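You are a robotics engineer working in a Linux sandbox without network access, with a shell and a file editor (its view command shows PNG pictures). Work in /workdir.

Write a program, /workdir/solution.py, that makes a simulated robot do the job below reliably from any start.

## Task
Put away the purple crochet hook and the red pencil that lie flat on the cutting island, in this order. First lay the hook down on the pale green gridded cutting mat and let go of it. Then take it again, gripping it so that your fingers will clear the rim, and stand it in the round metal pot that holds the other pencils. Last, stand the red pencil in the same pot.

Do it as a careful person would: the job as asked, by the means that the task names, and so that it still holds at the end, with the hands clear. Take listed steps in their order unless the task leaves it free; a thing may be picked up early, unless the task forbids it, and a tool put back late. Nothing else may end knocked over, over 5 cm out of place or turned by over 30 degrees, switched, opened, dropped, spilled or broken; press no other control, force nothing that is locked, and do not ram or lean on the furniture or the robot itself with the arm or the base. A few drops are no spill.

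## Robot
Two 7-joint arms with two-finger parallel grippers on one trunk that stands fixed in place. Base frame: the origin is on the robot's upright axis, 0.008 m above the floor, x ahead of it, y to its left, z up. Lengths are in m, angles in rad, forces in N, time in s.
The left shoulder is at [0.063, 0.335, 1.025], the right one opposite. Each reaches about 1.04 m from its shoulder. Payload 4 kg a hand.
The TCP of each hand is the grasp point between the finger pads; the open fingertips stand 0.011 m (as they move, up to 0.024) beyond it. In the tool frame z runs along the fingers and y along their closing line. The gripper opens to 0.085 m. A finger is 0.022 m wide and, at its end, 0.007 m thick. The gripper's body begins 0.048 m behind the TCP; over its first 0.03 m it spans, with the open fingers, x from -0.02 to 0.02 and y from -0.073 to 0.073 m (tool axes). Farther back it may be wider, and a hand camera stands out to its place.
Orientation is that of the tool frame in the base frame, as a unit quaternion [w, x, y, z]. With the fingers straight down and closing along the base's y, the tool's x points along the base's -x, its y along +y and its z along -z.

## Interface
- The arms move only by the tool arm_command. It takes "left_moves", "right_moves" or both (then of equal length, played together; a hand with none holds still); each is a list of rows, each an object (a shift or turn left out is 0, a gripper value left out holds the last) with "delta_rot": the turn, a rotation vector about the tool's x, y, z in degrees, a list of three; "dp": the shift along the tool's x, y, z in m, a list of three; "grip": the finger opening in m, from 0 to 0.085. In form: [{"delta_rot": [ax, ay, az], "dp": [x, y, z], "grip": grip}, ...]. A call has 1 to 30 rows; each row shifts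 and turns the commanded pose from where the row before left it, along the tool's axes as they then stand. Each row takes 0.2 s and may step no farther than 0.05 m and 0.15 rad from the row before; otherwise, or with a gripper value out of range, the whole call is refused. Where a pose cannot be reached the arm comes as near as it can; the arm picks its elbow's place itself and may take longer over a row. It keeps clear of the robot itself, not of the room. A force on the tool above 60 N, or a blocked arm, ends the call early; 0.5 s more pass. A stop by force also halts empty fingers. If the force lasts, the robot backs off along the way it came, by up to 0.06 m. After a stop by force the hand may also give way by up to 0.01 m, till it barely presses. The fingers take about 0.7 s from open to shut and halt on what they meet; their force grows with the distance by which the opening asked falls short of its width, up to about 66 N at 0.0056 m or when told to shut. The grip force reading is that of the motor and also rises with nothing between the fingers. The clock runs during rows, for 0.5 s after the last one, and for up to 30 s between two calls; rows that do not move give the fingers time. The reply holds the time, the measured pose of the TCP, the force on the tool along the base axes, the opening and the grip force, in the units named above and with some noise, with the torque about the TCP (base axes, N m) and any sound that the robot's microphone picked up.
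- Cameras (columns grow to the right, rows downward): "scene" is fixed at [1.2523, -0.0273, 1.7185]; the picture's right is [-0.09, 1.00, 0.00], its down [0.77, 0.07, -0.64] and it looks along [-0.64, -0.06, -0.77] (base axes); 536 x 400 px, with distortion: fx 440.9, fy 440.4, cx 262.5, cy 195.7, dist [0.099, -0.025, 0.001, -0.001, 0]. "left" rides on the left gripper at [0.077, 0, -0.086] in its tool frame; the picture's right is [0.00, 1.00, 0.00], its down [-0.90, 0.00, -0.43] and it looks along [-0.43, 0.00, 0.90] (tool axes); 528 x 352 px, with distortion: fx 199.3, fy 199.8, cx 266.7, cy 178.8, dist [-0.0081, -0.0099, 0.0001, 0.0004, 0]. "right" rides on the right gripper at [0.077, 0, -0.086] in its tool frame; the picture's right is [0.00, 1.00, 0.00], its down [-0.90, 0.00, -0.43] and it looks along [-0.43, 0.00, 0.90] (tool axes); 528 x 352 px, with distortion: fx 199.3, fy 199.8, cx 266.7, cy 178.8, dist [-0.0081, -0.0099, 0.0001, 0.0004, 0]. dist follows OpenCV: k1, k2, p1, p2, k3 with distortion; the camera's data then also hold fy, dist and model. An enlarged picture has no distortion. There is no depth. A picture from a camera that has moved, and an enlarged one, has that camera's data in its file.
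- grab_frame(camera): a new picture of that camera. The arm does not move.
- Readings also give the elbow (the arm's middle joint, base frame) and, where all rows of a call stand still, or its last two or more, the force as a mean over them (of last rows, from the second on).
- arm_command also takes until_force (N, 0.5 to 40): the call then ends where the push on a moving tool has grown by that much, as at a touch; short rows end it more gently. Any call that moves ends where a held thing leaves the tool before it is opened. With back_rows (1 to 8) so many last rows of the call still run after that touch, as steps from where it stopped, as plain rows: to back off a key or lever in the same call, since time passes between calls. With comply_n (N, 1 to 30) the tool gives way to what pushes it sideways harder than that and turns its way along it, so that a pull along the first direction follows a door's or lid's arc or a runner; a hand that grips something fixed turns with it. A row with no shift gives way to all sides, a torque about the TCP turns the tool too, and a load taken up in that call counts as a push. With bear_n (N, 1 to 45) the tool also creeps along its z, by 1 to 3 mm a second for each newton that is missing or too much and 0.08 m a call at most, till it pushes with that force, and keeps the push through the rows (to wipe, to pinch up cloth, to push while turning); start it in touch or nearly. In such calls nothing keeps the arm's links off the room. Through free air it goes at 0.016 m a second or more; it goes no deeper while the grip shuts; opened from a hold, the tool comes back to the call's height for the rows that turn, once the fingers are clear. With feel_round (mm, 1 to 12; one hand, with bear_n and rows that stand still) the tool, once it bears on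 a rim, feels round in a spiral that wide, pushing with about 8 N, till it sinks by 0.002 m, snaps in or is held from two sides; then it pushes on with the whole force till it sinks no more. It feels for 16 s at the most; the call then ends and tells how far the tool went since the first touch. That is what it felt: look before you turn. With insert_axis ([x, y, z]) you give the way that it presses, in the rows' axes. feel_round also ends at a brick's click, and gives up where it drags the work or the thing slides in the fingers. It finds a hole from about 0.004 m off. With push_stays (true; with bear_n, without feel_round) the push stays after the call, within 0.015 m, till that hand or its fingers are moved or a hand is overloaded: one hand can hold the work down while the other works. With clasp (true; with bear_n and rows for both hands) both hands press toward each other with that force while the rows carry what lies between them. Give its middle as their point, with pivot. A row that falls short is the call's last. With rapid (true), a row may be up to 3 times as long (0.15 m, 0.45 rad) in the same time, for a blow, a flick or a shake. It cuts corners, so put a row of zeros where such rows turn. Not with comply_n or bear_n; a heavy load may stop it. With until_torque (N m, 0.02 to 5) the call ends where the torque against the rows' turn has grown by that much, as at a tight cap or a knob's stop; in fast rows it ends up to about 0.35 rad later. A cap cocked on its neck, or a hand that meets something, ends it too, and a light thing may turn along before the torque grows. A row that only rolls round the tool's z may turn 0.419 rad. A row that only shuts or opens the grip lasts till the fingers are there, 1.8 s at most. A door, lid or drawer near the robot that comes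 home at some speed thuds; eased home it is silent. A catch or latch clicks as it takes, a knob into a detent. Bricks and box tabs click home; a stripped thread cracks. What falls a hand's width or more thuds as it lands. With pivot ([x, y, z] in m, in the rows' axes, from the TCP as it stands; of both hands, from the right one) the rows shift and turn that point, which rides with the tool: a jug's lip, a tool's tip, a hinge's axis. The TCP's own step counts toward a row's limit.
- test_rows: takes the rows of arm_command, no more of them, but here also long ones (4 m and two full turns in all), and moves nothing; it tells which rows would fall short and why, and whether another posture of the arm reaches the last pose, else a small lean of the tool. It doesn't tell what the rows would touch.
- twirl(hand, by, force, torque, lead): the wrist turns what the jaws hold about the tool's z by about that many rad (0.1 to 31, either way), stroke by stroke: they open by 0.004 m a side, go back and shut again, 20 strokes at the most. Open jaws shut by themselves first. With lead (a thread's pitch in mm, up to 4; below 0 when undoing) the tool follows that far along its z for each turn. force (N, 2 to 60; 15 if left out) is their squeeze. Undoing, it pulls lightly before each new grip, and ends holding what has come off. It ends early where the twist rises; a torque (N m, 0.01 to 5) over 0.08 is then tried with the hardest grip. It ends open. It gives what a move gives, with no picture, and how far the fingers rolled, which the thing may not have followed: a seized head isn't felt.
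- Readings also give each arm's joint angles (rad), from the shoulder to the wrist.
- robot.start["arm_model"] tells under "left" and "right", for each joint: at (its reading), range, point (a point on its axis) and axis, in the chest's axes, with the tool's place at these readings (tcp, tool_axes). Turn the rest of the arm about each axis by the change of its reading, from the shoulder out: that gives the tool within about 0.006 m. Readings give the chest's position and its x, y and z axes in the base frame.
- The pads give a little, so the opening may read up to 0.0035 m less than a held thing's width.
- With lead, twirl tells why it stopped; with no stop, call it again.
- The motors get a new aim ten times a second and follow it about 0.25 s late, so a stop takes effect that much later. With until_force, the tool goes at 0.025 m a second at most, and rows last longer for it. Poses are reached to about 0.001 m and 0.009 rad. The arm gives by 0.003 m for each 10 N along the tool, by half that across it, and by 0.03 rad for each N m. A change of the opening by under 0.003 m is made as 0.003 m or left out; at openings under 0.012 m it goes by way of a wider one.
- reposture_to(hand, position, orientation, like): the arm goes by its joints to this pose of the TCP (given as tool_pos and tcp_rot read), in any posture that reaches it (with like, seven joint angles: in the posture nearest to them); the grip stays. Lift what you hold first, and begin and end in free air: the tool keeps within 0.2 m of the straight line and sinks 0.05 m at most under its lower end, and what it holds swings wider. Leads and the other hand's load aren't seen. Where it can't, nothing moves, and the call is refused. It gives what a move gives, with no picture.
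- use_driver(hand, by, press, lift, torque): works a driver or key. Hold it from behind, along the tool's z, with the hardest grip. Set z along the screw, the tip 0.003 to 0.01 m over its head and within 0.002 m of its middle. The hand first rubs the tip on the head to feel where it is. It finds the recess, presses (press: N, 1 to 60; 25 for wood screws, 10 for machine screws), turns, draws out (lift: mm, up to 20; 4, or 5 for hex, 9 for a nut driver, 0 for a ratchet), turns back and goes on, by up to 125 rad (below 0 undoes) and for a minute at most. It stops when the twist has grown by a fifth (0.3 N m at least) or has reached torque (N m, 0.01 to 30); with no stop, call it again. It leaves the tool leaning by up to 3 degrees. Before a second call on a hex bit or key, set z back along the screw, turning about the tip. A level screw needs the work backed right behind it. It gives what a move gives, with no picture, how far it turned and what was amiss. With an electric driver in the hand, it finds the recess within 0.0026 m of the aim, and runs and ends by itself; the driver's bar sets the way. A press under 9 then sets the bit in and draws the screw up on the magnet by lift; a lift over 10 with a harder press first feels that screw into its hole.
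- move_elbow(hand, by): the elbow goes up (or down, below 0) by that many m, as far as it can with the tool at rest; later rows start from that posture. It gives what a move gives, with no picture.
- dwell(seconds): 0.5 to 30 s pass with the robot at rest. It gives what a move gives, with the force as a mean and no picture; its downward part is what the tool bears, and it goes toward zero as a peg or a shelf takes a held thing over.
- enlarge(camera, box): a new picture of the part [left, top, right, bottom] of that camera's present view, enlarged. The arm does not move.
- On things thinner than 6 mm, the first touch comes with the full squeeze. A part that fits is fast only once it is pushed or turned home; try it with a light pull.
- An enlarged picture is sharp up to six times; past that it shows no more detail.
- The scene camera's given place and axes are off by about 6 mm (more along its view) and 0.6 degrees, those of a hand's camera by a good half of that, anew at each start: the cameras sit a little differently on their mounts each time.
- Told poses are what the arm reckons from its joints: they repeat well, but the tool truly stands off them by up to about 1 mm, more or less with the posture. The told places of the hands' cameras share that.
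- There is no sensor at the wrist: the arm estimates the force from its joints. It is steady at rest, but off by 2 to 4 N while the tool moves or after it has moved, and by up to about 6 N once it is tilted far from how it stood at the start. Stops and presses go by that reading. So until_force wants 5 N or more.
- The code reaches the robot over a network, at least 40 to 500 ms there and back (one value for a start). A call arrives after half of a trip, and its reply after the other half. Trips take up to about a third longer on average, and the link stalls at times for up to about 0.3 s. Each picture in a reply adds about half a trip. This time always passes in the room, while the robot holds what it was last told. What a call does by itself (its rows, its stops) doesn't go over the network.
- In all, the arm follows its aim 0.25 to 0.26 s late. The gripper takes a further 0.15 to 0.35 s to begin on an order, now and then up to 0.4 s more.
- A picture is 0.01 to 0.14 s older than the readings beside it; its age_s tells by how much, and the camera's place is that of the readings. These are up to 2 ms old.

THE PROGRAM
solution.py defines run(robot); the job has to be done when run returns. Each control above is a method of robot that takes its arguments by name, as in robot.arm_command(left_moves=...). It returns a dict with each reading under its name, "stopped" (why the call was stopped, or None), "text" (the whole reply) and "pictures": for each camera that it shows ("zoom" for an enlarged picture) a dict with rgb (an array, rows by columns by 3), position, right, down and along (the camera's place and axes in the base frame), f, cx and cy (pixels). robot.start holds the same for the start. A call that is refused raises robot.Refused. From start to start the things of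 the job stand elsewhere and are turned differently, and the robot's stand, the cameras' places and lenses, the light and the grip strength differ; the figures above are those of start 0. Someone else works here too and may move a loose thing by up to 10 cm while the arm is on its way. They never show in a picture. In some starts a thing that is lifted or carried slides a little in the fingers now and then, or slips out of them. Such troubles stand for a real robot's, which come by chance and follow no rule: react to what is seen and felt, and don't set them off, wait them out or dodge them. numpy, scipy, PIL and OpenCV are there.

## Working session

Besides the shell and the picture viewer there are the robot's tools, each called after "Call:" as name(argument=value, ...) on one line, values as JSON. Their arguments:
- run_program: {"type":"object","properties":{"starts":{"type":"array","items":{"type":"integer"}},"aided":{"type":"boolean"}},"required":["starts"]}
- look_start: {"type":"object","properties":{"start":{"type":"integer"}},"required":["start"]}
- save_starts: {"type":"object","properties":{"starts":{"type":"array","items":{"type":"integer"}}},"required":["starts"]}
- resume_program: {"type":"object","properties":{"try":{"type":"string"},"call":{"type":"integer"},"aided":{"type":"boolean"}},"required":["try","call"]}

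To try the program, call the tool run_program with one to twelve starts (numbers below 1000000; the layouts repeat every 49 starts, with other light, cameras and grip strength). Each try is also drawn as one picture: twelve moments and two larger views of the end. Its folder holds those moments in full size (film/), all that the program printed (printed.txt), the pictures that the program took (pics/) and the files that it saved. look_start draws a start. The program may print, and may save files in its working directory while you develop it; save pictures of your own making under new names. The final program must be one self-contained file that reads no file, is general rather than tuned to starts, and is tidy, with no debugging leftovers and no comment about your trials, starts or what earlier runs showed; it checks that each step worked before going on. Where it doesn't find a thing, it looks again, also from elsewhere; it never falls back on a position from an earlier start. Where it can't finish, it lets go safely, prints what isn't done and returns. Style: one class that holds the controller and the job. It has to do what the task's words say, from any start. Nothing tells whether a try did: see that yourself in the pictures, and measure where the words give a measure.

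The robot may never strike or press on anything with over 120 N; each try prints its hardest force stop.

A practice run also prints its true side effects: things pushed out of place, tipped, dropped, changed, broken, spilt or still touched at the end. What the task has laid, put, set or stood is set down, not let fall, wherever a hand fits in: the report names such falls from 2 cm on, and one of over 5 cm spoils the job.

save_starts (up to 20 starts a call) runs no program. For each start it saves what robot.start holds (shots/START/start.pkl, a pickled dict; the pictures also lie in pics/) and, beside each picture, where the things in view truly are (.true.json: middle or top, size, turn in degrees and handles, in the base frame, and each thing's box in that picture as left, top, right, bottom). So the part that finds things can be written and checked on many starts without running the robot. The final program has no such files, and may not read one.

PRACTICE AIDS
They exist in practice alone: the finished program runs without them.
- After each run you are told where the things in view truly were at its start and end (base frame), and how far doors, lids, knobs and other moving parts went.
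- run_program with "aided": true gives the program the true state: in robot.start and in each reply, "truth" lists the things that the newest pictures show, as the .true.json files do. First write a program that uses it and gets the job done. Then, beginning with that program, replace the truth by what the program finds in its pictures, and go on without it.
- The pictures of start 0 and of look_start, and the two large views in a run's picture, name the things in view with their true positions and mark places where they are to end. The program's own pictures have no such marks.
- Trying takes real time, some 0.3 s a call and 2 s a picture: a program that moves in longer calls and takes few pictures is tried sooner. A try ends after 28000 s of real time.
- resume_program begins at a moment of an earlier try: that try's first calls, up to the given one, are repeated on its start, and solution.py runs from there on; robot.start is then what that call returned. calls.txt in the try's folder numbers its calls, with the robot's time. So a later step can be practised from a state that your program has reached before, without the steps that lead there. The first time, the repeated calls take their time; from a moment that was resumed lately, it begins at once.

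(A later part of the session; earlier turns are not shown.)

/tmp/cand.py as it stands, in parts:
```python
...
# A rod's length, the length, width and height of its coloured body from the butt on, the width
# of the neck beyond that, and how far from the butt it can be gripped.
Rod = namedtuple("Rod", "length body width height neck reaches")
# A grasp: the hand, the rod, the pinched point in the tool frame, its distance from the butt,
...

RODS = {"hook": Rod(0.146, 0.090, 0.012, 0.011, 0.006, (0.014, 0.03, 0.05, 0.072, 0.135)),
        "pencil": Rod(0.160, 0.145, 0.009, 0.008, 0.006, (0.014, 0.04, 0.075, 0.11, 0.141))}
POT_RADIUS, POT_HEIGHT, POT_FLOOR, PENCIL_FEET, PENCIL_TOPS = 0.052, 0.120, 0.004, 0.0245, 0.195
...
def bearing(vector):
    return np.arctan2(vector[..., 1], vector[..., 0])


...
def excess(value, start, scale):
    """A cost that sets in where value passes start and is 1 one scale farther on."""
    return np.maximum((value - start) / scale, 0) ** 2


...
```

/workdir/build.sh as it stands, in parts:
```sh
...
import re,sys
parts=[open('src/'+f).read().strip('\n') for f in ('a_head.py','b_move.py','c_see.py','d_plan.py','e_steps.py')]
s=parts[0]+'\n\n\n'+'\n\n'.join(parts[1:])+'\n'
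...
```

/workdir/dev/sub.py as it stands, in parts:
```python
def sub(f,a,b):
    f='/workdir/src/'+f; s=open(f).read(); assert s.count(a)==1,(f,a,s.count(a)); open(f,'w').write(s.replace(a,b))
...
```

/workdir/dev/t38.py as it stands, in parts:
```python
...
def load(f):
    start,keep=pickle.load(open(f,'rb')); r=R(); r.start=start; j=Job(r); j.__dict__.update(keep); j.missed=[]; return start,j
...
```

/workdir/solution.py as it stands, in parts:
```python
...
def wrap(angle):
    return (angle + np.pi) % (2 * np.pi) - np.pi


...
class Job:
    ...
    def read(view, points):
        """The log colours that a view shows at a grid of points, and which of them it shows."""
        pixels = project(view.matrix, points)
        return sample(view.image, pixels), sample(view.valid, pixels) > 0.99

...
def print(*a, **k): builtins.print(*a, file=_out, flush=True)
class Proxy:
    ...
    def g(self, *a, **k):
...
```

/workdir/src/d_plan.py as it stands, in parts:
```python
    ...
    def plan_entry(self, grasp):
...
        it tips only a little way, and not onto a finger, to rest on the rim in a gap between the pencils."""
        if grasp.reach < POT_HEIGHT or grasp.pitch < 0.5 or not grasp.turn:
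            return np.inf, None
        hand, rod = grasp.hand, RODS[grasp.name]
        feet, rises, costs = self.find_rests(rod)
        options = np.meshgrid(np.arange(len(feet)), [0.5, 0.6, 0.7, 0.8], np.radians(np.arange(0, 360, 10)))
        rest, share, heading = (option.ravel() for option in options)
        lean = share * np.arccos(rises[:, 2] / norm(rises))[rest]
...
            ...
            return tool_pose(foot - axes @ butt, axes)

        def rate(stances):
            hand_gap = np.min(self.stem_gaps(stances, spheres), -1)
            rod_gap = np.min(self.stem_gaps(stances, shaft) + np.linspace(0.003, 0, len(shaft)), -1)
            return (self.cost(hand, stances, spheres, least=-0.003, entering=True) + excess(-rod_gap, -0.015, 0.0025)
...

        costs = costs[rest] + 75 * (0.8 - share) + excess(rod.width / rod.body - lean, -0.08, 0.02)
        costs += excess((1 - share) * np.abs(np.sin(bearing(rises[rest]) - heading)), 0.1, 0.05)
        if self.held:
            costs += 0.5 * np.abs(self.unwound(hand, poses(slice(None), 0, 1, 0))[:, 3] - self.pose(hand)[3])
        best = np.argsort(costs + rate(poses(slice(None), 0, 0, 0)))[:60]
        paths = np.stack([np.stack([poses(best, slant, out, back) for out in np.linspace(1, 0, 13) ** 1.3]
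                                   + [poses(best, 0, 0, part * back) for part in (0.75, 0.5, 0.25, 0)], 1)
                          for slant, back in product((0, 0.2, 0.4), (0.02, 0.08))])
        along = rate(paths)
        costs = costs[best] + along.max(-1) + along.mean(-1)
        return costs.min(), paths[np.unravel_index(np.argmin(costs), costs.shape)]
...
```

View /workdir/view/relplot.png

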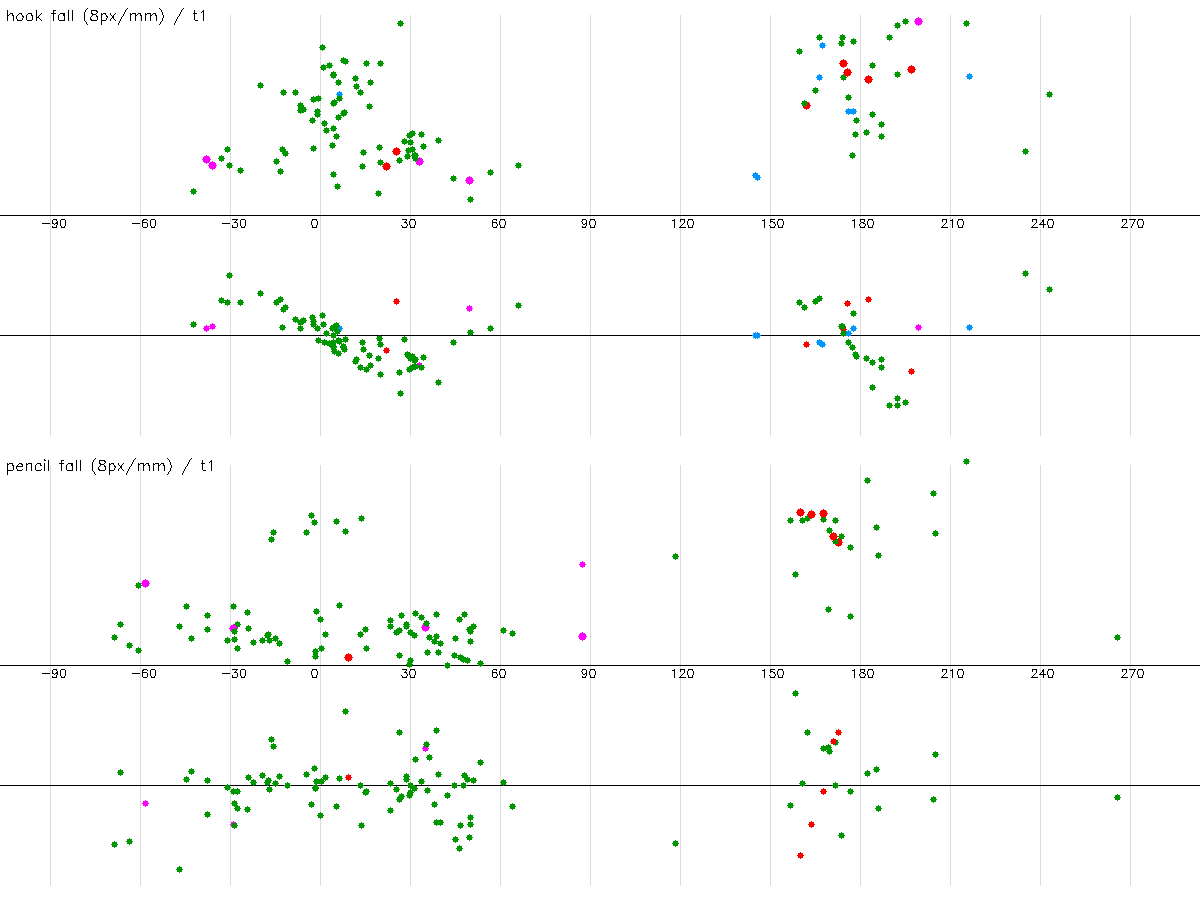

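```bash
cd /workdir && grep -h "choose_grasp\|plan_entry\|!!" runs/056_start149/dbg.txt runs/045_start149/dbg.txt runs/056_start365/dbg.txt | cut -c1-150; python3 dev/pens.py 056_start365 88 93 | cut -c1-200; python3 - <<'EOF'
import sys; sys.path.insert(0,'dev')
from sub import *
sub('a_head.py','''# of the neck beyond that, and how far from the butt it can be gripped.
Rod = namedtuple("Rod", "length body width height neck reaches")''','''# of the neck beyond that, the share of its lean that may be sideways without it rocking on its
# butt when let go, and how far from the butt it can be gripped.
Rod = namedtuple("Rod", "length body width height neck sideways reaches")''')
sub('a_head.py','0.011, 0.006, (0.014','0.011, 0.006, 0.2, (0.014')
sub('a_head.py','0.008, 0.006, (0.014','0.008, 0.006, 0.6, (0.014')
sub('d_plan.py','''        costs = costs[rest] + 75 * (0.8 - share) + excess(rod.width / rod.body - lean, -0.08, 0.02)
        costs += excess((1 - share) * np.abs(np.sin(bearing(rises[rest]) - heading)), 0.1, 0.05)
''','''        astray = bearing(rises[rest]) - heading
        costs = costs[rest] + excess(-share, -0.8, 0.12) + excess(rod.width / rod.body - lean, -0.08, 0.02)
        costs += excess(np.abs(np.sin(astray)), rod.sideways, 0.07) + 90 * (0.85 - share) * (np.cos(astray) < 0)
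''')
sub('d_plan.py','''it tips only a little way, and not onto a finger, to rest on the rim in a gap between the pencils."""''','''it tips a little way, best straight toward the hand, to rest on the rim between the pencils."""''')
EOF
./build.sh final; cp solution.py cand.py; ./build.sh; (python3 dev/entry_ev.py cand $(seq 0 14) > /tmp/ea &  python3 dev/entry_ev.py cand $(seq 15 29) > /tmp/eb; wait); cat /tmp/ea /tmp/eb; rm cand.py
```

```text
[33 59] choose_grasp hook right reach 0.135 turn 180 pitch 60 roll 0 skew 0 [ 1.4 31.2]
[55 103] choose_grasp hook left reach 0.135 turn 180 pitch 60 roll 0 skew 0 [ 0.  20.5]
[66 130] plan_entry hook cost 21.6
[90 176] choose_grasp pencil right reach 0.040 turn 180 pitch -25 roll 0 skew 0 [ 0.4 87.2]
[106 219] plan_entry pencil cost inf
[114 231] choose_grasp pencil left reach 0.141 turn 180 pitch 60 roll 0 skew 0 [ 0.5 76.3]
[125 259] plan_entry pencil cost 77.5
[31 53] choose_grasp hook right reach 0.135 turn 180 pitch 60 roll 0 skew 0 [ 1.3 26.9]
[54 102] choose_grasp hook left reach 0.135 turn 180 pitch 60 roll 0 skew 0 [ 0.1 17.2]
[67 131] plan_entry hook cost 18.5
[92 179] choose_grasp pencil right reach 0.040 turn 180 pitch -25 roll 0 skew 0 [ 0.4 20.7]
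[104 205] plan_entry pencil cost inf
[113 218] choose_grasp pencil left reach 0.141 turn 180 pitch 60 roll 0 skew 0 [ 0.2 10. ]
[125 247] plan_entry pencil cost 11.8
[31 54] choose_grasp hook left reach 0.014 turn 0 pitch 30 roll 0 skew 0 [ 1.8 53.7]
[51 91] choose_grasp hook left reach 0.014 turn 180 pitch 50 roll 0 skew -5 [ 5.1 34.1]
[60 111] plan_entry hook cost inf
[69 122] choose_grasp hook right reach 0.135 turn 180 pitch 60 roll 0 skew 0 [ 1.1 22.5]
[82 150] plan_entry hook cost 23.9
[109 199] choose_grasp pencil right reach 0.014 turn 180 pitch 40 roll -8 skew 10 [ 47.2 102. ]
[119 219] plan_entry pencil cost inf
[127 231] choose_grasp pencil left reach 0.110 turn 180 pitch 30 roll 0 skew 0 [ 0.9 89.1]
[140 259] plan_entry pencil cost inf
[148 271] choose_grasp pencil right reach 0.141 turn 180 pitch 60 roll 0 skew 0 [ 0.3 77.5]
[159 302] !! /pick: stopped in row 4 (right hand): the held thing left the tool; the commanded pose is now the measured one (np.float64(0.993103448275
[172 318] choose_grasp pencil right reach 0.141 turn 180 pitch 60 roll 0 skew 0 [ 0.1 77.1]
[185 346] plan_entry pencil cost 77.3
90 /stand 168.9 pot [ 0.704 -0.217  0.984] -48.0 pinch (az -52 r 56 z209) butt (az -51 r 25 z 77) F [-1.4, 1.2, -0.6] 0.0061 False
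      160(az-151 r 37 z 84)8 168(az-104 r 38 z 88)9 168(az  19 r 37 z 87)13 176(az -15 r 37 z 91)15 176(az 100 r 39 z 92)9 184(az 151 r 39 z 96)8
91 /stand 172.2 pot [ 0.704 -0.218  0.984] -48.0 pinch (az -54 r 38 z147) butt (az -57 r  7 z 16) F [-0.2, 1.5, -0.6] 0.0061 False
      H(az -59 r 27 z 85)100 160(az-152 r 37 z 84)8 168(az-105 r 38 z 88)9 168(az  20 r 36 z 87)13 176(az -13 r 37 z 91)14 176(az 101 r 40 z 92)9 184(az 151 r 40 z 96)8
92 /stand/touch 174.0 pot [ 0.704 -0.218  0.984] -48.0 pinch (az -54 r 39 z139) butt (az -58 r  8 z  8) F [0.2, 2.5, 0.3] 0.0061 False
      H(az -59 r 27 z 78)100 160(az-152 r 37 z 84)8 168(az-105 r 38 z 88)9 168(az  20 r 36 z 87)13 176(az -13 r 37 z 91)14 176(az 101 r 40 z 92)9 184(az 151 r 40 z 96)8
93 /stand 175.1 pot [ 0.704 -0.218  0.984] -48.0 pinch (az -52 r 39 z139) butt (az -50 r  7 z  7) F [0.5, 2.5, -0.9] 0.022 False
      H(az -64 r 32 z 77)104 160(az-152 r 37 z 84)8 168(az-105 r 38 z 88)9 168(az  20 r 36 z 87)13 176(az -13 r 37 z 91)14 176(az 101 r 40 z 92)9 184(az 151 r 40 z 96)8
1380 solution.py
1487 solution.py
 0 y-176 || l60 c 21 az -54 rel   1 f11 g18/15 | r60 c 32 az  57 rel -13 f12 g15/12 || l60 c  9 az  67 rel  26 f 7 g20/16 | r60 c 14 az  57 rel -17 f 7 g19/16
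 1 y -95 || l60 c 34 az -55 rel  -9 f11 g15/12 | r60 c 41 az  65 rel  27 f 7 g17/14 || r60 c 12 az  66 rel  25 f 7 g18/16 | l40 c 82 az  58 rel 165 f14 g11/ 7
 2 y 176 || l60 c 31 az  55 rel  -3 f 8 g17/14 | r60 c 38 az  55 rel -13 f 8 g16/12 || l60 c 23 az -56 rel -17 f 7 g15/11 | r30 c 88 az -67 rel -55 f 7 g10/ 7
 3 y -86 || l60 c 28 az -55 rel   3 f11 g16/13 | r60 c 36 az -55 rel -16 f 8 g17/14 || r60 c 14 az  67 rel  35 f 7 g16/13 | l60 c 72 az  84 rel 137 f10 g12/13
 4 y-177 || l60 c 23 az  58 rel  -3 f12 g18/15 | r60 c 33 az  58 rel -13 f 8 g18/15 || l60 c 12 az -64 rel -15 f 7 g20/18 | r50 c107 az  34 rel -44 f14 g 8/ 6
 5 y -95 || l60 c 22 az -56 rel   3 f12 g19/16 | r60 c 38 az  65 rel  27 f 7 g18/15 || r60 c 10 az  66 rel  25 f 7 g19/17 | l60 c 71 az  84 rel 134 f11 g12/14
 6 y -96 || l60 c 27 az -64 rel -17 f 7 g17/14 | r60 c 36 az  57 rel   7 f11 g13/ 9 || r60 c 12 az  67 rel  25 f 7 g18/17 | l60 c 77 az 127 rel 178 f18 g11/10
 7 y  -6 || r60 c 35 az -55 rel   3 f 8 g17/14 | l60 c 38 az  57 rel -13 f 8 g12/ 9 || l60 c 15 az  47 rel -36 f 7 g18/15 | r40 c 74 az  57 rel 167 f14 g11/ 8
 8 y -85 || l60 c 31 az -56 rel   3 f11 g15/12 | r60 c 37 az -56 rel -16 f 8 g16/13 || r60 c 35 az  64 rel  43 f 7 g13/12 | l50 c 75 az  70 rel-173 f19 g12/ 9
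 9 y-175 || l60 c 18 az  55 rel  10 f 7 g20/17 | r60 c 21 az  55 rel  -9 f 7 g17/14 || l60 c  8 az -65 rel -18 f 7 g19/17 | r30 c 87 az -65 rel -58 f 7 g10/ 7
10 y-166 || l60 c 21 az -54 rel  11 f 7 g19/16 | r60 c 30 az  56 rel  -2 f 7 g18/16 || l60 c  7 az  66 rel  29 f 6 g20/17 | r50 c 14 az  57 rel -14 f 7 g20/17
11 y -93 || l60 c 23 az -59 rel  -6 f15 g17/14 | r60 c 40 az -58 rel -16 f12 g17/14 || r60 c 11 az  63 rel  28 f 7 g17/13 | l40 c 73 az  64 rel 169 f16 g11/ 9
12 y -94 || l60 c 31 az -47 rel  13 f11 g15/13 | r60 c 38 az  64 rel  27 f 7 g17/14 || r60 c 11 az  65 rel  25 f 7 g19/15 | l40 c 65 az  67 rel 166 f17 g13/10
13 y 178 || l60 c 21 az  62 rel  17 f 7 g18/16 | r60 c 29 az  52 rel -20 f 7 g18/15 || l60 c 13 az -69 rel -26 f 7 g17/13 | r50 c 97 az  45 rel -19 f18 g 9/ 7
14 y   9 || l50 c 85 az -51 rel-175 f12 g 8/ 8 | r30 c157 az-179 rel  -0 f 7 g 5/ 1 || l40 c 62 az  52 rel -44 f 7 g11/ 7 | r50 c124 az-179 rel   0 f 7 g 4/ 1
15 y-175 || l60 c 17 az  55 rel   0 f10 g18/15 | r60 c 19 az  55 rel  -9 f 7 g19/16 || l60 c 12 az -56 rel   3 f 7 g19/16 | r40 c 98 az  29 rel -39 f16 g 8/ 8
16 y -92 || l60 c 23 az -58 rel  -9 f11 g19/16 | r60 c 27 az  62 rel  20 f 7 g18/15 || r60 c  5 az  62 rel  31 f 6 g18/14 | l60 c 65 az  81 rel 137 f 7 g10/11
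17 y -95 || l60 c 22 az -57 rel  -6 f15 g17/14 | r60 c 38 az  65 rel  19 f 8 g17/14 || r60 c 10 az  66 rel  25 f 7 g18/15 | l60 c 57 az  84 rel 134 f10 g12/13
18 y 176 || l60 c 19 az  54 rel   2 f 7 g19/16 | r60 c 22 az  54 rel -18 f 7 g17/14 || l60 c  9 az -67 rel -26 f 7 g20/19 | r30 c 84 az -67 rel -55 f 7 g10/ 8
19 y 168 || l60 c 24 az -58 rel  -7 f 7 g17/14 | r60 c 44 az -58 rel -17 f 7 g15/11 || l60 c 14 az  72 rel  37 f 7 g17/17 | r60 c 23 az  54 rel -37 f 7 g17/13
20 y-177 || l60 c 23 az -65 rel  -5 f11 g18/15 | r60 c 28 az  47 rel -18 f 7 g16/12 || l60 c 10 az  57 rel  21 f 6 g16/13 | r60 c 12 az  47 rel -20 f 7 g16/13
21 y -85 || l60 c 27 az -56 rel   3 f11 g16/14 | r60 c 30 az -56 rel -16 f11 g18/14 || r50 c 16 az  65 rel  37 f 6 g16/12 | l60 c 58 az  36 rel-125 f 7 g11/12
22 y -48 || r60 c 26 az -62 rel  -9 f 7 g16/13 | l50 c149 az-169 rel -21 f20 g 5/ 9 || r60 c 93 az -19 rel 145 f15 g10/ 7 | l50 c113 az-168 rel -22 f19 g 7/11
23 y-177 || l60 c 24 az -63 rel -17 f 7 g17/15 | r60 c 32 az  57 rel -11 f 8 g16/13 || l60 c  9 az  67 rel  29 f 7 g18/17 | r60 c 14 az  58 rel -14 f 7 g17/14
24 y 178 || l60 c 27 az  53 rel -13 f11 g17/14 | r60 c 34 az  53 rel -13 f11 g18/15 || l60 c 10 az -69 rel -26 f 7 g18/15 | r30 c 97 az -69 rel -55 f 7 g10/ 6
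25 y -89 || l60 c 27 az -52 rel  13 f11 g17/13 | r60 c 38 az  60 rel  16 f 8 g16/13 || r60 c 12 az  70 rel  35 f 7 g17/17 | l60 c 58 az  79 rel 131 f 7 g11/10
26 y-177 || l60 c 23 az -63 rel  -7 f 7 g18/15 | r60 c 31 az  57 rel -11 f 8 g16/13 || l60 c  9 az  67 rel  39 f 7 g18/16 | r60 c 13 az  58 rel -14 f 7 g17/14
27 y -86 || l60 c 27 az -55 rel  -7 f11 g17/14 | r60 c 44 az  57 rel  16 f 8 g13/10 || r50 c 14 az  67 rel  35 f 7 g18/14 | l60 c 61 az  84 rel 137 f11 g12/14
28 y-177 || l60 c 18 az  57 rel  10 f 7 g19/16 | r60 c 20 az  57 rel  -9 f 7 g17/14 || l60 c 10 az -64 rel -15 f 7 g20/18 | r30 c 87 az -64 rel -55 f 7 g 9/ 6
29 y-179 || l60 c 19 az  59 rel  10 f 7 g19/17 | r60 c 30 az  59 rel  -9 f 7 g15/12 || l60 c  9 az -61 rel   1 f 7 g18/15 | r50 c110 az  41 rel -16 f17 g 7/ 9
```

```bash
cd /workdir && python3 - <<'EOF'
import pickle,numpy as np,sys
sys.path.insert(0,'/workdir')
import solution as S
np.set_printoptions(precision=3,suppress=True,linewidth=220)
start,log,keep=pickle.load(open('runs/056_start365/log.pkl','rb'))
for i,(n,k,r,tag) in enumerate(log[:92],1):
    p=[t.get('centre') or t.get('top') for t in r.get('truth',[]) if t['name']=='pencil pot']
    if p and i>60: print(i,n,tag,r.get('clock'),p,r.get('right_tool_pos'),r.get('right_contact_force'))
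for d in ('056_start149','045_start149'):
    start,log,keep=pickle.load(open('runs/'+d+'/log.pkl','rb'))
    yaw=[t['yaw'] for t in start['truth'] if t['name']=='pencil pot'][0]
    az=lambda p:int(np.degrees(S.wrap(S.bearing(p-keep['pot'])-np.radians(yaw))))
    print([(az(a),az(b),int(1000*(b[2]-keep['top']))) for a,b in keep['pencils']])
EOF
grep "find_pencils\|find_shafts" runs/056_start149/dbg.txt; grep -n "" runs/056_start365/dbg.txt | sed -n '/plan_entry hook cost 23/,+8p' | cut -c1-150
```

```text
84 arm_command /stand/travel 157.0 [[0.705, -0.215, 0.984]] [0.6806, -0.0759, 1.2066] [-0.1, 1.5, -0.5]
85 arm_command /stand/travel 161.4 [[0.705, -0.215, 0.984]] [0.6336, -0.2677, 1.2733] [1.9, 2.3, -1.8]
86 arm_command /stand/travel 162.2 [[0.705, -0.215, 0.984]] [0.6334, -0.2663, 1.2752] [2.4, 2.1, -2.8]
87 test_rows /stand None [[0.705, -0.215, 0.984]] None None
88 enlarge /stand/glimpse_pot None [[0.705, -0.215, 0.984]] None None
89 enlarge /stand/measure_hold None [[0.705, -0.215, 0.984]] None None
90 arm_command /stand 168.9 [[0.704, -0.217, 0.984]] [0.6852, -0.2903, 1.1437] [-1.4, 1.2, -0.6]
91 arm_command /stand 172.2 [[0.704, -0.218, 0.984]] [0.6871, -0.2734, 1.0825] [-0.2, 1.5, -0.6]
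92 arm_command /stand/touch 174.0 [[0.704, -0.218, 0.984]] [0.6871, -0.2738, 1.0746] [0.2, 2.5, 0.3]
[(-150, -150, 176), (-103, -103, 178), (-47, -46, 164), (0, 0, 187), (10, 9, 176), (104, 104, 183), (150, 151, 197), (-153, -154, 159), (-123, -103, 159), (-57, -3, 159), (9, -10, 159), (53, 5, 159), (106, 105, 159), (158, 150, 159), (-151, -152, 173), (-102, -102, 178), (0, 0, 185), (8, 8, 178), (104, 104, 185), (150, 151, 192), (-153, -154, 161), (-111, -104, 161), (-51, -3, 161), (49, 8, 161), (80, 59, 161), (103, 104, 161), (152, 151, 161), (-150, -150, 176), (-102, -102, 180), (-2, -1, 185), (8, 8, 178), (95, 95, 190), (150, 151, 199), (-151, -152, 162), (-111, -104, 162), (-57, -3, 162), (34, -7, 162), (80, 59, 162), (131, 90, 162), (158, 103, 162), (158, 150, 162)]
[(-151, -150, 176), (-104, -103, 178), (0, 0, 185), (8, 8, 183), (105, 104, 190), (152, 151, 197), (-154, -154, 159), (-117, -103, 159), (-53, -3, 159), (33, -9, 159), (106, 105, 159), (158, 151, 159), (-150, -150, 176), (-102, -102, 180), (-2, -1, 185), (10, 9, 174), (104, 104, 190), (150, 151, 197), (-153, -154, 162), (-111, -104, 162), (-51, -3, 162), (18, -2, 162), (49, 8, 162), (72, 51, 162), (106, 105, 162), (158, 150, 162), (-151, -152, 176), (-103, -103, 178), (-72, -72, 169), (0, 0, 187), (10, 9, 176), (104, 104, 187), (150, 151, 197), (-153, -154, 162), (-111, -104, 162), (-89, -69, 162), (-51, -3, 162), (49, 8, 162), (72, 51, 162), (103, 104, 162), (152, 151, 162)]
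[33 59] find_pencils 7
[33 59] find_shafts 7
[90 176] find_pencils 6
[90 176] find_shafts 7
[148 307] find_pencils 6
[148 307] find_shafts 8
28:[82 150] plan_entry hook cost 23.9
29:[88 162] find_pot [ 0.71   -0.222   0.9241] [0.44 0.21] [ 5.  -7.   0.1]
30:[89 162] measure_hold hook True [-1.15  0.5 ] true swing -1.1
31:[89 162] check_hold hook w0.0061 centre err al 0.4 ac 1.2 y 1.1
32:[92 174] touch False [ 0.687 -0.274  1.075 -2.09  -0.745  0.078] F[0.2, 2.5, 0.3] dz 3.9
33:[95 181] find_pot [ 0.709  -0.225   0.9241] [0.49 0.23] [ 5.  -7.   0.1]
34:[109 199] find_pot [ 0.704  -0.217   0.9241] [0.52 0.34] [0.  1.  0.1]
35:[109 199] find_standing hook 1.00
36:[109 199] find_pencils 7
```

```bash
cd /workdir && cat > dev/stemstat.py <<'EOF'
import pickle,numpy as np,sys,re,os,collections
sys.path.insert(0,'/workdir')
import solution as S
own=np.array([-152,-103,2,102,151]); miss=collections.Counter(); n=0
for d in sys.argv[1:]:
    if not os.path.exists(d+'/log.pkl'): continue
    cnt=[int(x) for x in re.findall(r'find_(?:pencils|shafts) (\d+)',open(d+'/dbg.txt').read())]
    if 'find_shafts' not in open(d+'/dbg.txt').read(): continue
    start,log,keep=pickle.load(open(d+'/log.pkl','rb')); P=keep['pencils']
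    while sum(cnt)>len(P): cnt=cnt[2:]
    yaw=[t['yaw'] for e in log for t in e[2].get('truth',[]) if t['name']=='pencil pot'][-1]
    az=lambda p:int(np.degrees(S.wrap(S.bearing(p-keep['pot'])-np.radians(yaw))))
    groups=np.split(np.array([az(b) for a,b in P]),np.cumsum(cnt)[:-1]); o=''
    for cones,shafts in list(zip(groups[::2],groups[1::2]))[:-1]:
        D=[np.abs((g[:,None]-own+180)%360-180)<=np.array([8,8,14,8,8]) for g in(cones,shafts)]; n+=1
        for k in range(5): miss[own[k],bool(D[0][:,k].any()),bool(D[1][:,k].any())]+=1
        o+=' | '+' '.join(['missc%d'%a for a in own[~D[0].any(0)]]+['misss%d'%a for a in own[~D[1].any(0)]]+['C%d'%a for a in cones[~D[0].any(1)]]+['S%d'%a for a in shafts[~D[1].any(1)]])
    print(d[5:],o)
print(n,sorted((int(k[0]),*k[1:],v) for k,v in miss.items()))
EOF
python3 dev/stemstat.py runs/04[2-5]* runs/05[356]*
```

```text
042_start109  |  | S-60
042_start122  |  | S64
042_start125  |  | S-42
042_start158  |  | 
042_start161  |  | S-14 S-58
042_start169  |  | missc-152 missc102 missc151 misss-152 misss102 misss151 C-81 C-72 C-61 S-78
042_start218  |  | missc-152 C-143 C17
042_start316  |  | C-15 S-64
042_start54  |  | S-68
042_start63  |  | S-56
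042_start69  | S54
042_start77  |  | S72
043_start125  |  | S-61
043_start147  |  | S-55
043_start148  |  | 
043_start149  | C-46 S-90 | S51
043_start150  |  | S51
043_start151  |  | S58
043_start152  |  | S-54
043_start153  | missc-152 C-13 | S-63
043_start154  |  | S52
043_start158  |  | S-68
043_start169  |  | S-66
043_start77  |  | S54
045_start112  |  | S-55
045_start149  |  | S51
045_start152  |  | 
045_start156  |  | misss2 S-29 S50
045_start157  |  | S53
045_start160  |  | S51
045_start162  |  | S52
045_start163  |  | S45
045_start164  |  | S-64 S-52
045_start165  |  | S53
045_start166  |  | 
045_start77  |  | S54
053_start112  |  | S-54
053_start217  |  | 
053_start225  |  | S56
053_start365  | C-13 | C-13 S-76
055_start149  | C-46 | S-90 S55
055_start152  |  | S55
055_start158  |  | S-69 S-55
055_start217  |  | S-75 S-56
055_start63  |  | 
055_start77  |  | 
056_start112  |  | S-57
056_start122  |  | S53
056_start125  |  | S-59
056_start149  | C-47 | S58
056_start152  |  | S52
056_start158  |  | S-57
056_start217  |  | 
056_start225  |  | 
056_start365  |  | S-73
056_start54  |  | S-51
056_start63  |  | S-58
056_start77  |  | S50
115 [(-152, False, False, 1), (-152, False, True, 2), (-152, True, True, 112), (-103, True, True, 115), (2, True, False, 1), (2, True, True, 114), (102, False, False, 1), (102, True, True, 114), (151, False, False, 1), (151, True, True, 114)]
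```

```bash
cd /workdir && ls && cat build.sh && cat src/d_plan.py
```

```text
__pycache__
build.sh
dbg.txt
dev
final_v1.py
final_v2.py
final_v3.py
pics
runs
shots
solution.py
src
src_old
src_v10
src_v11
src_v12
src_v2
src_v3
src_v4
src_v5
src_v6
src_v7
src_v8
src_v9
start0
view
#!/bin/bash
cd /workdir
python3 - "$1" <<'PY'
import re,sys
parts=[open('src/'+f).read().strip('\n') for f in ('a_head.py','b_move.py','c_see.py','d_plan.py','e_steps.py')]
s=parts[0]+'\n\n\n'+'\n\n'.join(parts[1:])+'\n'
if sys.argv[1]=='final': s=''.join(l for l in s.splitlines(True) if not l.strip().startswith('self.debug'))
else: s+=open('dev/debug.py').read()
open('solution.py','w').write(s)
PY
python3 -m py_compile solution.py && wc -l solution.py

    # ------------------------------------------------------------------ planning

    def map_gaps(self, without=None):
        """Set the field of distances from what lies on the island, leaving one rod out."""
        relief = self.relief.copy()
        for name, place in self.lying.items():
            line = along_rod(place, np.arange(0, RODS[name].length, 0.001))[:, None]
            strip = line + np.arange(-0.024, 0.025, 0.002)[:, None] * way(place[3] + np.pi / 2)
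            if name != without:
                np.maximum.at(relief, self.cells(strip[:, 11:14]), strip[:, 11:14, 2] - self.top + 0.005)
            elif line[..., 2].min() > self.top + 0.02:
                np.minimum.at(relief, self.cells(strip), strip[..., 2] - self.top - 0.014)
        heights = np.arange(0, 0.2, CELL)[:, None, None]
        self.field = (ndimage.distance_transform_edt(heights >= relief) * CELL).astype(np.float32)

    def gaps(self, points, entering=False):
        """The distances of points from the pot and from other things. The room in and over the pot,
        as far as its pencils stick out, counts as free only for a hand that is entering."""
        height = points[..., 2] - self.top
        level = np.clip(np.rint(height / CELL), 0, len(self.field) - 1).astype(int)
        gaps = self.field[(level, *self.cells(points))] + np.maximum(height - level * CELL, 0)
        if self.pot is None:
            return gaps
        out, over = norm(points[..., :2] - self.pot[:2]) - POT_RADIUS, np.maximum(height - POT_HEIGHT, 0)
        if entering:
            return np.minimum(gaps, np.hypot(out, over) - RIM_MARGIN)
        return np.minimum(gaps, np.maximum(out - PENCIL_LEAN * over, height - PENCIL_TOPS))

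    @staticmethod
    def spheres(opening, grasp=None):
        """The spheres that fill out a hand and the rod in it."""
        return hand_spheres(opening) if grasp is None else np.vstack([hand_spheres(opening), rod_spheres(grasp)])

    def cost(self, hand, poses, spheres, room=0.012, least=0.0, floor=-1.0, entering=False):
        """How bad poses are for nearing the arm's limits, or for leaving less than room (or, far worse,
        less than least) between the arm and other things or a level floor that high over the top."""
        axes, span = tool_axes(poses[..., 3:]), self.span(hand, poses)
        length = norm(span)
        unit = span / length[..., None]
        along = np.minimum((length ** 2 + UPPER_ARM ** 2 - FOREARM ** 2) / (2 * length), UPPER_ARM)[..., None]
        left = np.sqrt(UPPER_ARM ** 2 - along ** 2) * way(bearing(span) + np.pi / 2)
        forearms = ((along * unit - span)[..., None, :] + np.cos(ELBOW_SWIVELS) * np.cross(unit, left)[..., None, :]
                    + HANDS[hand] * np.sin(ELBOW_SWIVELS) * left[..., None, :])
        bend = np.arccos(np.clip(-dot(forearms[..., 0, :], axes[..., 2]) / norm(forearms[..., 0, :]), -1, 1))
        twist = np.abs(wrap(poses[..., 3] - bearing(span)))
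        costs = (excess(length, 0.69, 0.02) + excess(length, LONGEST_SPAN, 0.0004) + excess(-length, -0.38, 0.03)
                 + excess(bend, 1.75, 0.07) + excess(twist, 2.35, 0.12) + (twist / np.pi) ** 2
                 + excess(-norm(span[..., :2]), -0.25, 0.03))
        for side, pose in self.missed:
            apart = norm(poses[..., :3] - pose[:3]) + 0.15 * norm(wrap(poses[..., 3:] - pose[3:]))
            costs = costs + (side == hand) * excess(-apart, -0.08, 0.02)
        fit, shares = costs < WORST_COST, np.array([0.25, 0.5, 0.75, 1.0])
        centres = [poses[fit][:, None, :3] + spheres[:, :3] @ axes[fit].transpose(0, 2, 1)]
        centres += [self.shoulders[hand] + span[fit][:, None] + share * forearms[fit] for share in shares]
        centres = np.concatenate(centres, 1)
        radii = np.r_[spheres[:, 3], np.repeat(0.05 + 0.015 * shares, len(ELBOW_SWIVELS))]
        gaps = np.minimum(self.gaps(centres, entering), centres[..., 2] - self.top - floor) - radii
        gap = np.ones(costs.shape)
        gap[fit] = gaps.min(1, initial=1)
        return costs + excess(-gap, -room, room / 3) + excess(-gap, -least, 0.001)

    def carrying_cost(self, grasp, poses):
        """How bad poses are for having a rod high up, off the open top, or where its free end would
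        sweep something along if it sagged."""
        butt, axis = rod_in_hand(grasp)
        rod = np.linspace(butt, butt + RODS[grasp.name].length * axis, 9) @ tool_axes(poses[..., 3:]).swapaxes(-1, -2)
        sagged = poses[..., None, :3] + rod - WORST_SAG * norm(rod[..., :2])[..., None] * UP
        centre = poses[..., :3] + rod.mean(-2)
        fall = np.minimum(centre[..., 2] - self.top, 0.18)
        return (excess(self.astray[self.cells(centre)] + 0.15 * fall, 0, 0.02) + (fall / 0.08) ** 2
                + excess(-self.gaps(sagged).min(-1), -0.02, 0.003))

    def plan_route(self, hand, goal, boldness):
        """The poses of a smooth route to a goal that keeps well clear of things."""
        ends = np.array([self.pose(hand), self.unwound(hand, goal)])
        held = self.held if self.held and self.held.hand == hand else None
        spheres = self.spheres(self.opening(hand), held)
        t = (1 - np.cos(np.linspace(0, np.pi, 32)))[:, None] / 2
        blend = np.hstack([(1 - t) ** 3, 3 * t * (1 - t) ** 2, 3 * t ** 2 * (1 - t), t ** 3])
        distance = min(norm(ends[1] - ends[0]), 0.3)
        mean = raised(np.array([[0.8, 0.2], [0.2, 0.8]]) @ ends, distance / 4)
        spread = np.array([0.3, 0.3, 0.3, 1.5, 1.2, 0.5]) * distance * boldness
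        for _ in range(7):
            pulls = mean + spread * self.random.normal(size=(120, 2, 6)) * np.sign(np.arange(120))[:, None, None]
            routes = self.within_reach(hand, blend[:, ::3] @ ends + blend[:, 1:3] @ pulls)
            moves = np.diff(routes, axis=1)
            lengths = norm(moves[..., :3]) + 0.1 * norm(moves[..., 3:])
            least = np.minimum(0.35 * norm(routes[:, 1:, None, :3] - ends[:, :3]).min(-1), 0.02)
            costs = self.cost(hand, routes[:, 1:], spheres, room=0.045, least=least, floor=0.012)
            costs += (routes[:, 1:, 5] / 0.3) ** 2
            if held:
                costs = 2 * costs + self.carrying_cost(held, routes[:, 1:])
            order = np.argsort(dot(lengths, costs + 4))
            mean, spread = pulls[order[:12]].mean(0), 0.7 * pulls[order[:12]].std(0) + 0.3 * spread
        route = routes[order[0]]
        costs = self.cost(hand, route, spheres)
        if costs.max() > max(costs[0], costs[-1]) + 30:
            self.missed.append((hand, goal))
            raise Trouble(f"the {hand} hand has no clear route")
        return route[1:]

    def find_rests(self, rod):
        """For places all round the rim on which a rod may lean: a place for its foot that is roomy and
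        keeps it too steep to skid, the way from there to the rim, and the cost of resting there."""
        outward, steps = way(np.radians(np.arange(0, 360, 10))), np.arange(-0.02, 0.021, 0.002)
        widest = PENCIL_FEET - rod.width
        places = np.array([(x, y, 0) for x, y in product(steps, steps) if np.hypot(x, y) < widest])
        feet, rims = self.pot + places + POT_FLOOR * UP, self.pot + 0.045 * outward + POT_HEIGHT * UP
        straying = excess(norm(places - (widest - 0.0015) * outward[:, None]), 0, 0.0025)
        gaps = self.stems.query(np.linspace(feet, rims[:, None], 12))[0]
        best = np.argmin(straying + excess(-gaps, -0.016, 0.0012).mean(0), 1)
        crowding = excess(-self.stems.query(rims + 0.01 * UP)[0], -0.03, 0.007)
        return feet[best], rims - feet[best], straying[np.arange(len(rims)), best] + crowding

    def stem_gaps(self, poses, spheres):
        """How far spheres that ride with a hand stay from the axes of what stands in the pot."""
        centres = poses[..., None, :3] + spheres[:, :3] @ tool_axes(poses[..., 3:]).swapaxes(-1, -2)
        return self.stems.query(centres, distance_upper_bound=0.08)[0] - spheres[:, 3]

    def plan_entry(self, grasp):
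        """The cost and the poses of the best way to stand a rod, butt down, in the pot, leaning so that
        it tips a little way, best straight toward the hand, to rest on the rim between the pencils."""
        if grasp.reach < POT_HEIGHT or grasp.pitch < 0.5 or not grasp.turn:
            return np.inf, None
        hand, rod = grasp.hand, RODS[grasp.name]
        feet, rises, costs = self.find_rests(rod)
        options = np.meshgrid(np.arange(len(feet)), [0.5, 0.6, 0.7, 0.8], np.radians(np.arange(0, 360, 10)))
        rest, share, heading = (option.ravel() for option in options)
        lean = share * np.arccos(rises[:, 2] / norm(rises))[rest]
        upright = tool_axes(np.c_[heading, np.tile([grasp.pitch - np.pi / 2, -grasp.veer], (len(heading), 1))])
        homeward, spheres = bearing(self.shoulders[hand] - self.pot), hand_spheres(thickness(grasp) + PLAY / 2)
        butt, shaft = rod_in_hand(grasp)[0], rod_spheres(grasp)

        def poses(which, slant, out, back):
            toward = bearing(rises[rest[which]])
            foot = feet[rest[which]] + back * tipping(toward, lean[which]) @ UP + out * (PENCIL_TOPS + 0.02 - back) * UP
            axes = tipping(homeward, slant * out) @ tipping(toward, lean[which] * (1 - out)) @ upright[which]
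            return tool_pose(foot - axes @ butt, axes)

        def rate(stances):
            hand_gap = np.min(self.stem_gaps(stances, spheres), -1)
            rod_gap = np.min(self.stem_gaps(stances, shaft) + np.linspace(0.003, 0, len(shaft)), -1)
            return (self.cost(hand, stances, spheres, least=-0.003, entering=True) + excess(-rod_gap, -0.015, 0.0025)
                    + excess(-rod_gap, -0.01, 0.0008) + excess(-hand_gap, -0.019, 0.0015))

        astray = bearing(rises[rest]) - heading
        costs = costs[rest] + excess(-share, -0.8, 0.12) + excess(rod.width / rod.body - lean, -0.08, 0.02)
        costs += excess(np.abs(np.sin(astray)), rod.sideways, 0.07) + 90 * (0.85 - share) * (np.cos(astray) < 0)
        if self.held:
            costs += 0.5 * np.abs(self.unwound(hand, poses(slice(None), 0, 1, 0))[:, 3] - self.pose(hand)[3])
        best = np.argsort(costs + rate(poses(slice(None), 0, 0, 0)))[:60]
        paths = np.stack([np.stack([poses(best, slant, out, back) for out in np.linspace(1, 0, 13) ** 1.3]
                                   + [poses(best, 0, 0, part * back) for part in (0.75, 0.5, 0.25, 0)], 1)
                          for slant, back in product((0, 0.2, 0.4), (0.02, 0.08))])
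        along = rate(paths)
        costs = costs[best] + along.max(-1) + along.mean(-1)
        return costs.min(), paths[np.unravel_index(np.argmin(costs), costs.shape)]

    @staticmethod
    def grasps(name):
        """The ways to grip a rod that lies flat, with the fingertips just off the ground, in which
        the hand doesn't hide the rod from its camera on the way down."""
        rod, found = RODS[name], []
        pitches = np.radians([-25, -12, 0, 10, 20, 30, 40, 50, 60])
        for hand, reach, turn, pitch in product(HANDS, rod.reaches, (0, np.pi), pitches):
            ahead, up = np.array([np.cos(pitch), 0, np.sin(pitch)]), np.array([np.sin(pitch), 0, -np.cos(pitch)])
            corner = np.array([-HALF_FINGER * np.clip(pitch / 0.3, -1, 1), 0, FINGERTIP])
            low = HALF_FINGER * abs(np.sin(pitch)) + FINGERTIP * np.cos(pitch) + PAD_LIFT
            point = (corner @ ahead) * ahead + (rod.height / 2 - low) * up
            sight = point + np.cos(turn) * (rod.body / 2 - reach) * ahead - HOVER * up - CAMERA
            if np.arctan2(-sight[0], sight[2]) < 1.02:
                found.append(Grasp(hand, name, point, reach, turn, pitch))
        return found

    @staticmethod
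    def poses_at(grasp, places, rolls):
        """The poses in which a grasp has its rod at places, each a butt, a heading and a slope."""
        pitch = grasp.pitch + places[..., 4] * np.cos(grasp.turn)
        angles = np.stack(np.broadcast_arrays(places[..., 3] + grasp.turn, pitch, rolls), -1)
        return np.concatenate([places[..., :3] - tool_axes(angles) @ rod_in_hand(grasp)[0], angles], -1)

    def rate_places(self, grasp, places, laying):
        """The costs of taking a rod from places, or of laying it there, and the best roll for each."""
        rolls = np.radians([0, -10, 10, -20, 20] if laying else [0, -4, 4, -8, 8])
        poses = self.poses_at(grasp, places[:, None], rolls)
        spheres = self.spheres(thickness(grasp) + PLAY, grasp if laying else None)
        costs = self.cost(grasp.hand, poses, spheres) + excess(np.abs(rolls), 0, 0.15 if laying else 0.04)
        costs += excess(norm(self.span(grasp.hand, raised(poses, HOVER))), LONGEST_SPAN, 0.005)
        costs += excess(np.abs(poses[..., 4] - 0.3), 0.76, 0.02)
        return costs.min(1), rolls[costs.argmin(1)]

    @staticmethod
    def in_sight(grasp, poses, place):
        """The share of a lying rod's body that the camera sees past the fingers from above poses."""
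        body = along_rod(place, np.linspace(0, RODS[grasp.name].body, 30))
        rays = (body - raised(poses, HOVER)[:, None, :3]) @ tool_axes(poses[:, 3:]) - CAMERA
        rays /= norm(rays)[..., None]
        spheres = hand_spheres(thickness(grasp) + PLAY)
        spheres = spheres[spheres[:, 2] > -0.09]
        return np.mean((norm(np.cross(rays[:, :, None], spheres[:, :3] - CAMERA)) - spheres[:, 3]).min(-1) > 0.0045, 1)

    def rate_taking(self, grasp):
        """The cost of taking a rod from where it lies, with the best roll and skew. Where room is
        short, a skewed hand lets the rod swing into line with the fingers as they shut."""
        place, skews = self.lying[grasp.name], np.radians([0, -5, 5, -10, 10, -15, 15, -20, 20])
        places = np.array([swung(place, grasp.reach, skew) for skew in skews])
        costs, rolls = self.rate_places(grasp, places, False)
        lines = np.array([along_rod(other, np.linspace(0, RODS[grasp.name].length, 20)) for other in places])
        brushing = excess(-self.gaps(lines), -0.004, 0.002).sum(1)
        costs += excess(np.abs(skews), 0, 0.06) + np.maximum(brushing - brushing[0], 0)
        costs += excess(-self.in_sight(grasp, self.poses_at(grasp, places, rolls), place), -0.68, 0.02)
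        best = np.argmin(costs)
        return costs[best], rolls[best], skews[best]

    def find_spots(self, name):
        """Places where a rod can lie flat and clear of things, and the cost of each."""
        rod = RODS[name]
        room = sum(ndimage.distance_transform_edt(area) for area in (self.bare, self.free)) * CELL
        centres = MAP_CORNER + CELL * self.random.choice(np.argwhere(room > 0.014), 40000)
        headings = self.random.uniform(-np.pi, np.pi, len(centres))
        ahead = way(headings)[:, :2]
        lines = centres[:, None] + np.linspace(-0.5, 0.5, 21)[:, None] * rod.length * ahead[:, None]
        least = room[self.cells(lines)].min(1)
        order = np.argsort(-least)[:np.sum(least > 0.014)]
        order = order[np.unique(np.rint(np.c_[centres / 0.05, headings / 0.4][order]), axis=0, return_index=True)[1]]
        heights = self.ground(centres[order]) + rod.height / 2
        places = np.c_[(centres - ahead * rod.length / 2)[order], heights, headings[order], 0 * heights]
        return places, excess(-least[order], -0.035, 0.007)

    def choose_grasp(self, name):
        """The grasp, roll and skew that lead into the pot at the least cost, by way of the mat where
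        that is asked. Also sets the outlook: the cost of going on from each spot."""
        self.map_gaps(name)
        self.spots, crowding = self.find_spots(name)
        grasps = self.grasps(name)
        balance = np.array([((grasp.reach - RODS[name].body / 2) / 0.06) ** 2 + STEP_COST for grasp in grasps])
        take, lay = (np.array([self.rate_places(grasp, self.spots, laying)[0] for grasp in grasps])
                     for laying in (False, True))
        take += balance[:, None]
        holding = np.array([self.plan_entry(grasp)[0] for grasp in grasps])

        def outlook():
            return crowding + (take + holding[:, None]).min(0)

        holding = np.minimum(holding, (lay + outlook()).min(1, initial=np.inf))
        self.outlook = outlook()
        if name in self.awaits_mat:
            on_mat = self.mat[self.cells(self.spots)]
            holding = (lay + self.outlook)[:, on_mat].min(1, initial=np.inf)
            self.outlook = np.where(on_mat, self.outlook, outlook())
        holding = np.minimum(holding, (lay + self.outlook).min(1, initial=np.inf))
        costs, rolls, skews = np.array([self.rate_taking(grasp) for grasp in grasps]).T
        best = np.argmin(costs + balance + holding)
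        self.debug = costs[best], holding[best]
        if costs[best] + holding[best] > WORST_COST:
            self.mapped = False
            raise Trouble(f"there is no safe way to take the {name}", weight=3)
        return grasps[best], rolls[best], skews[best]
```

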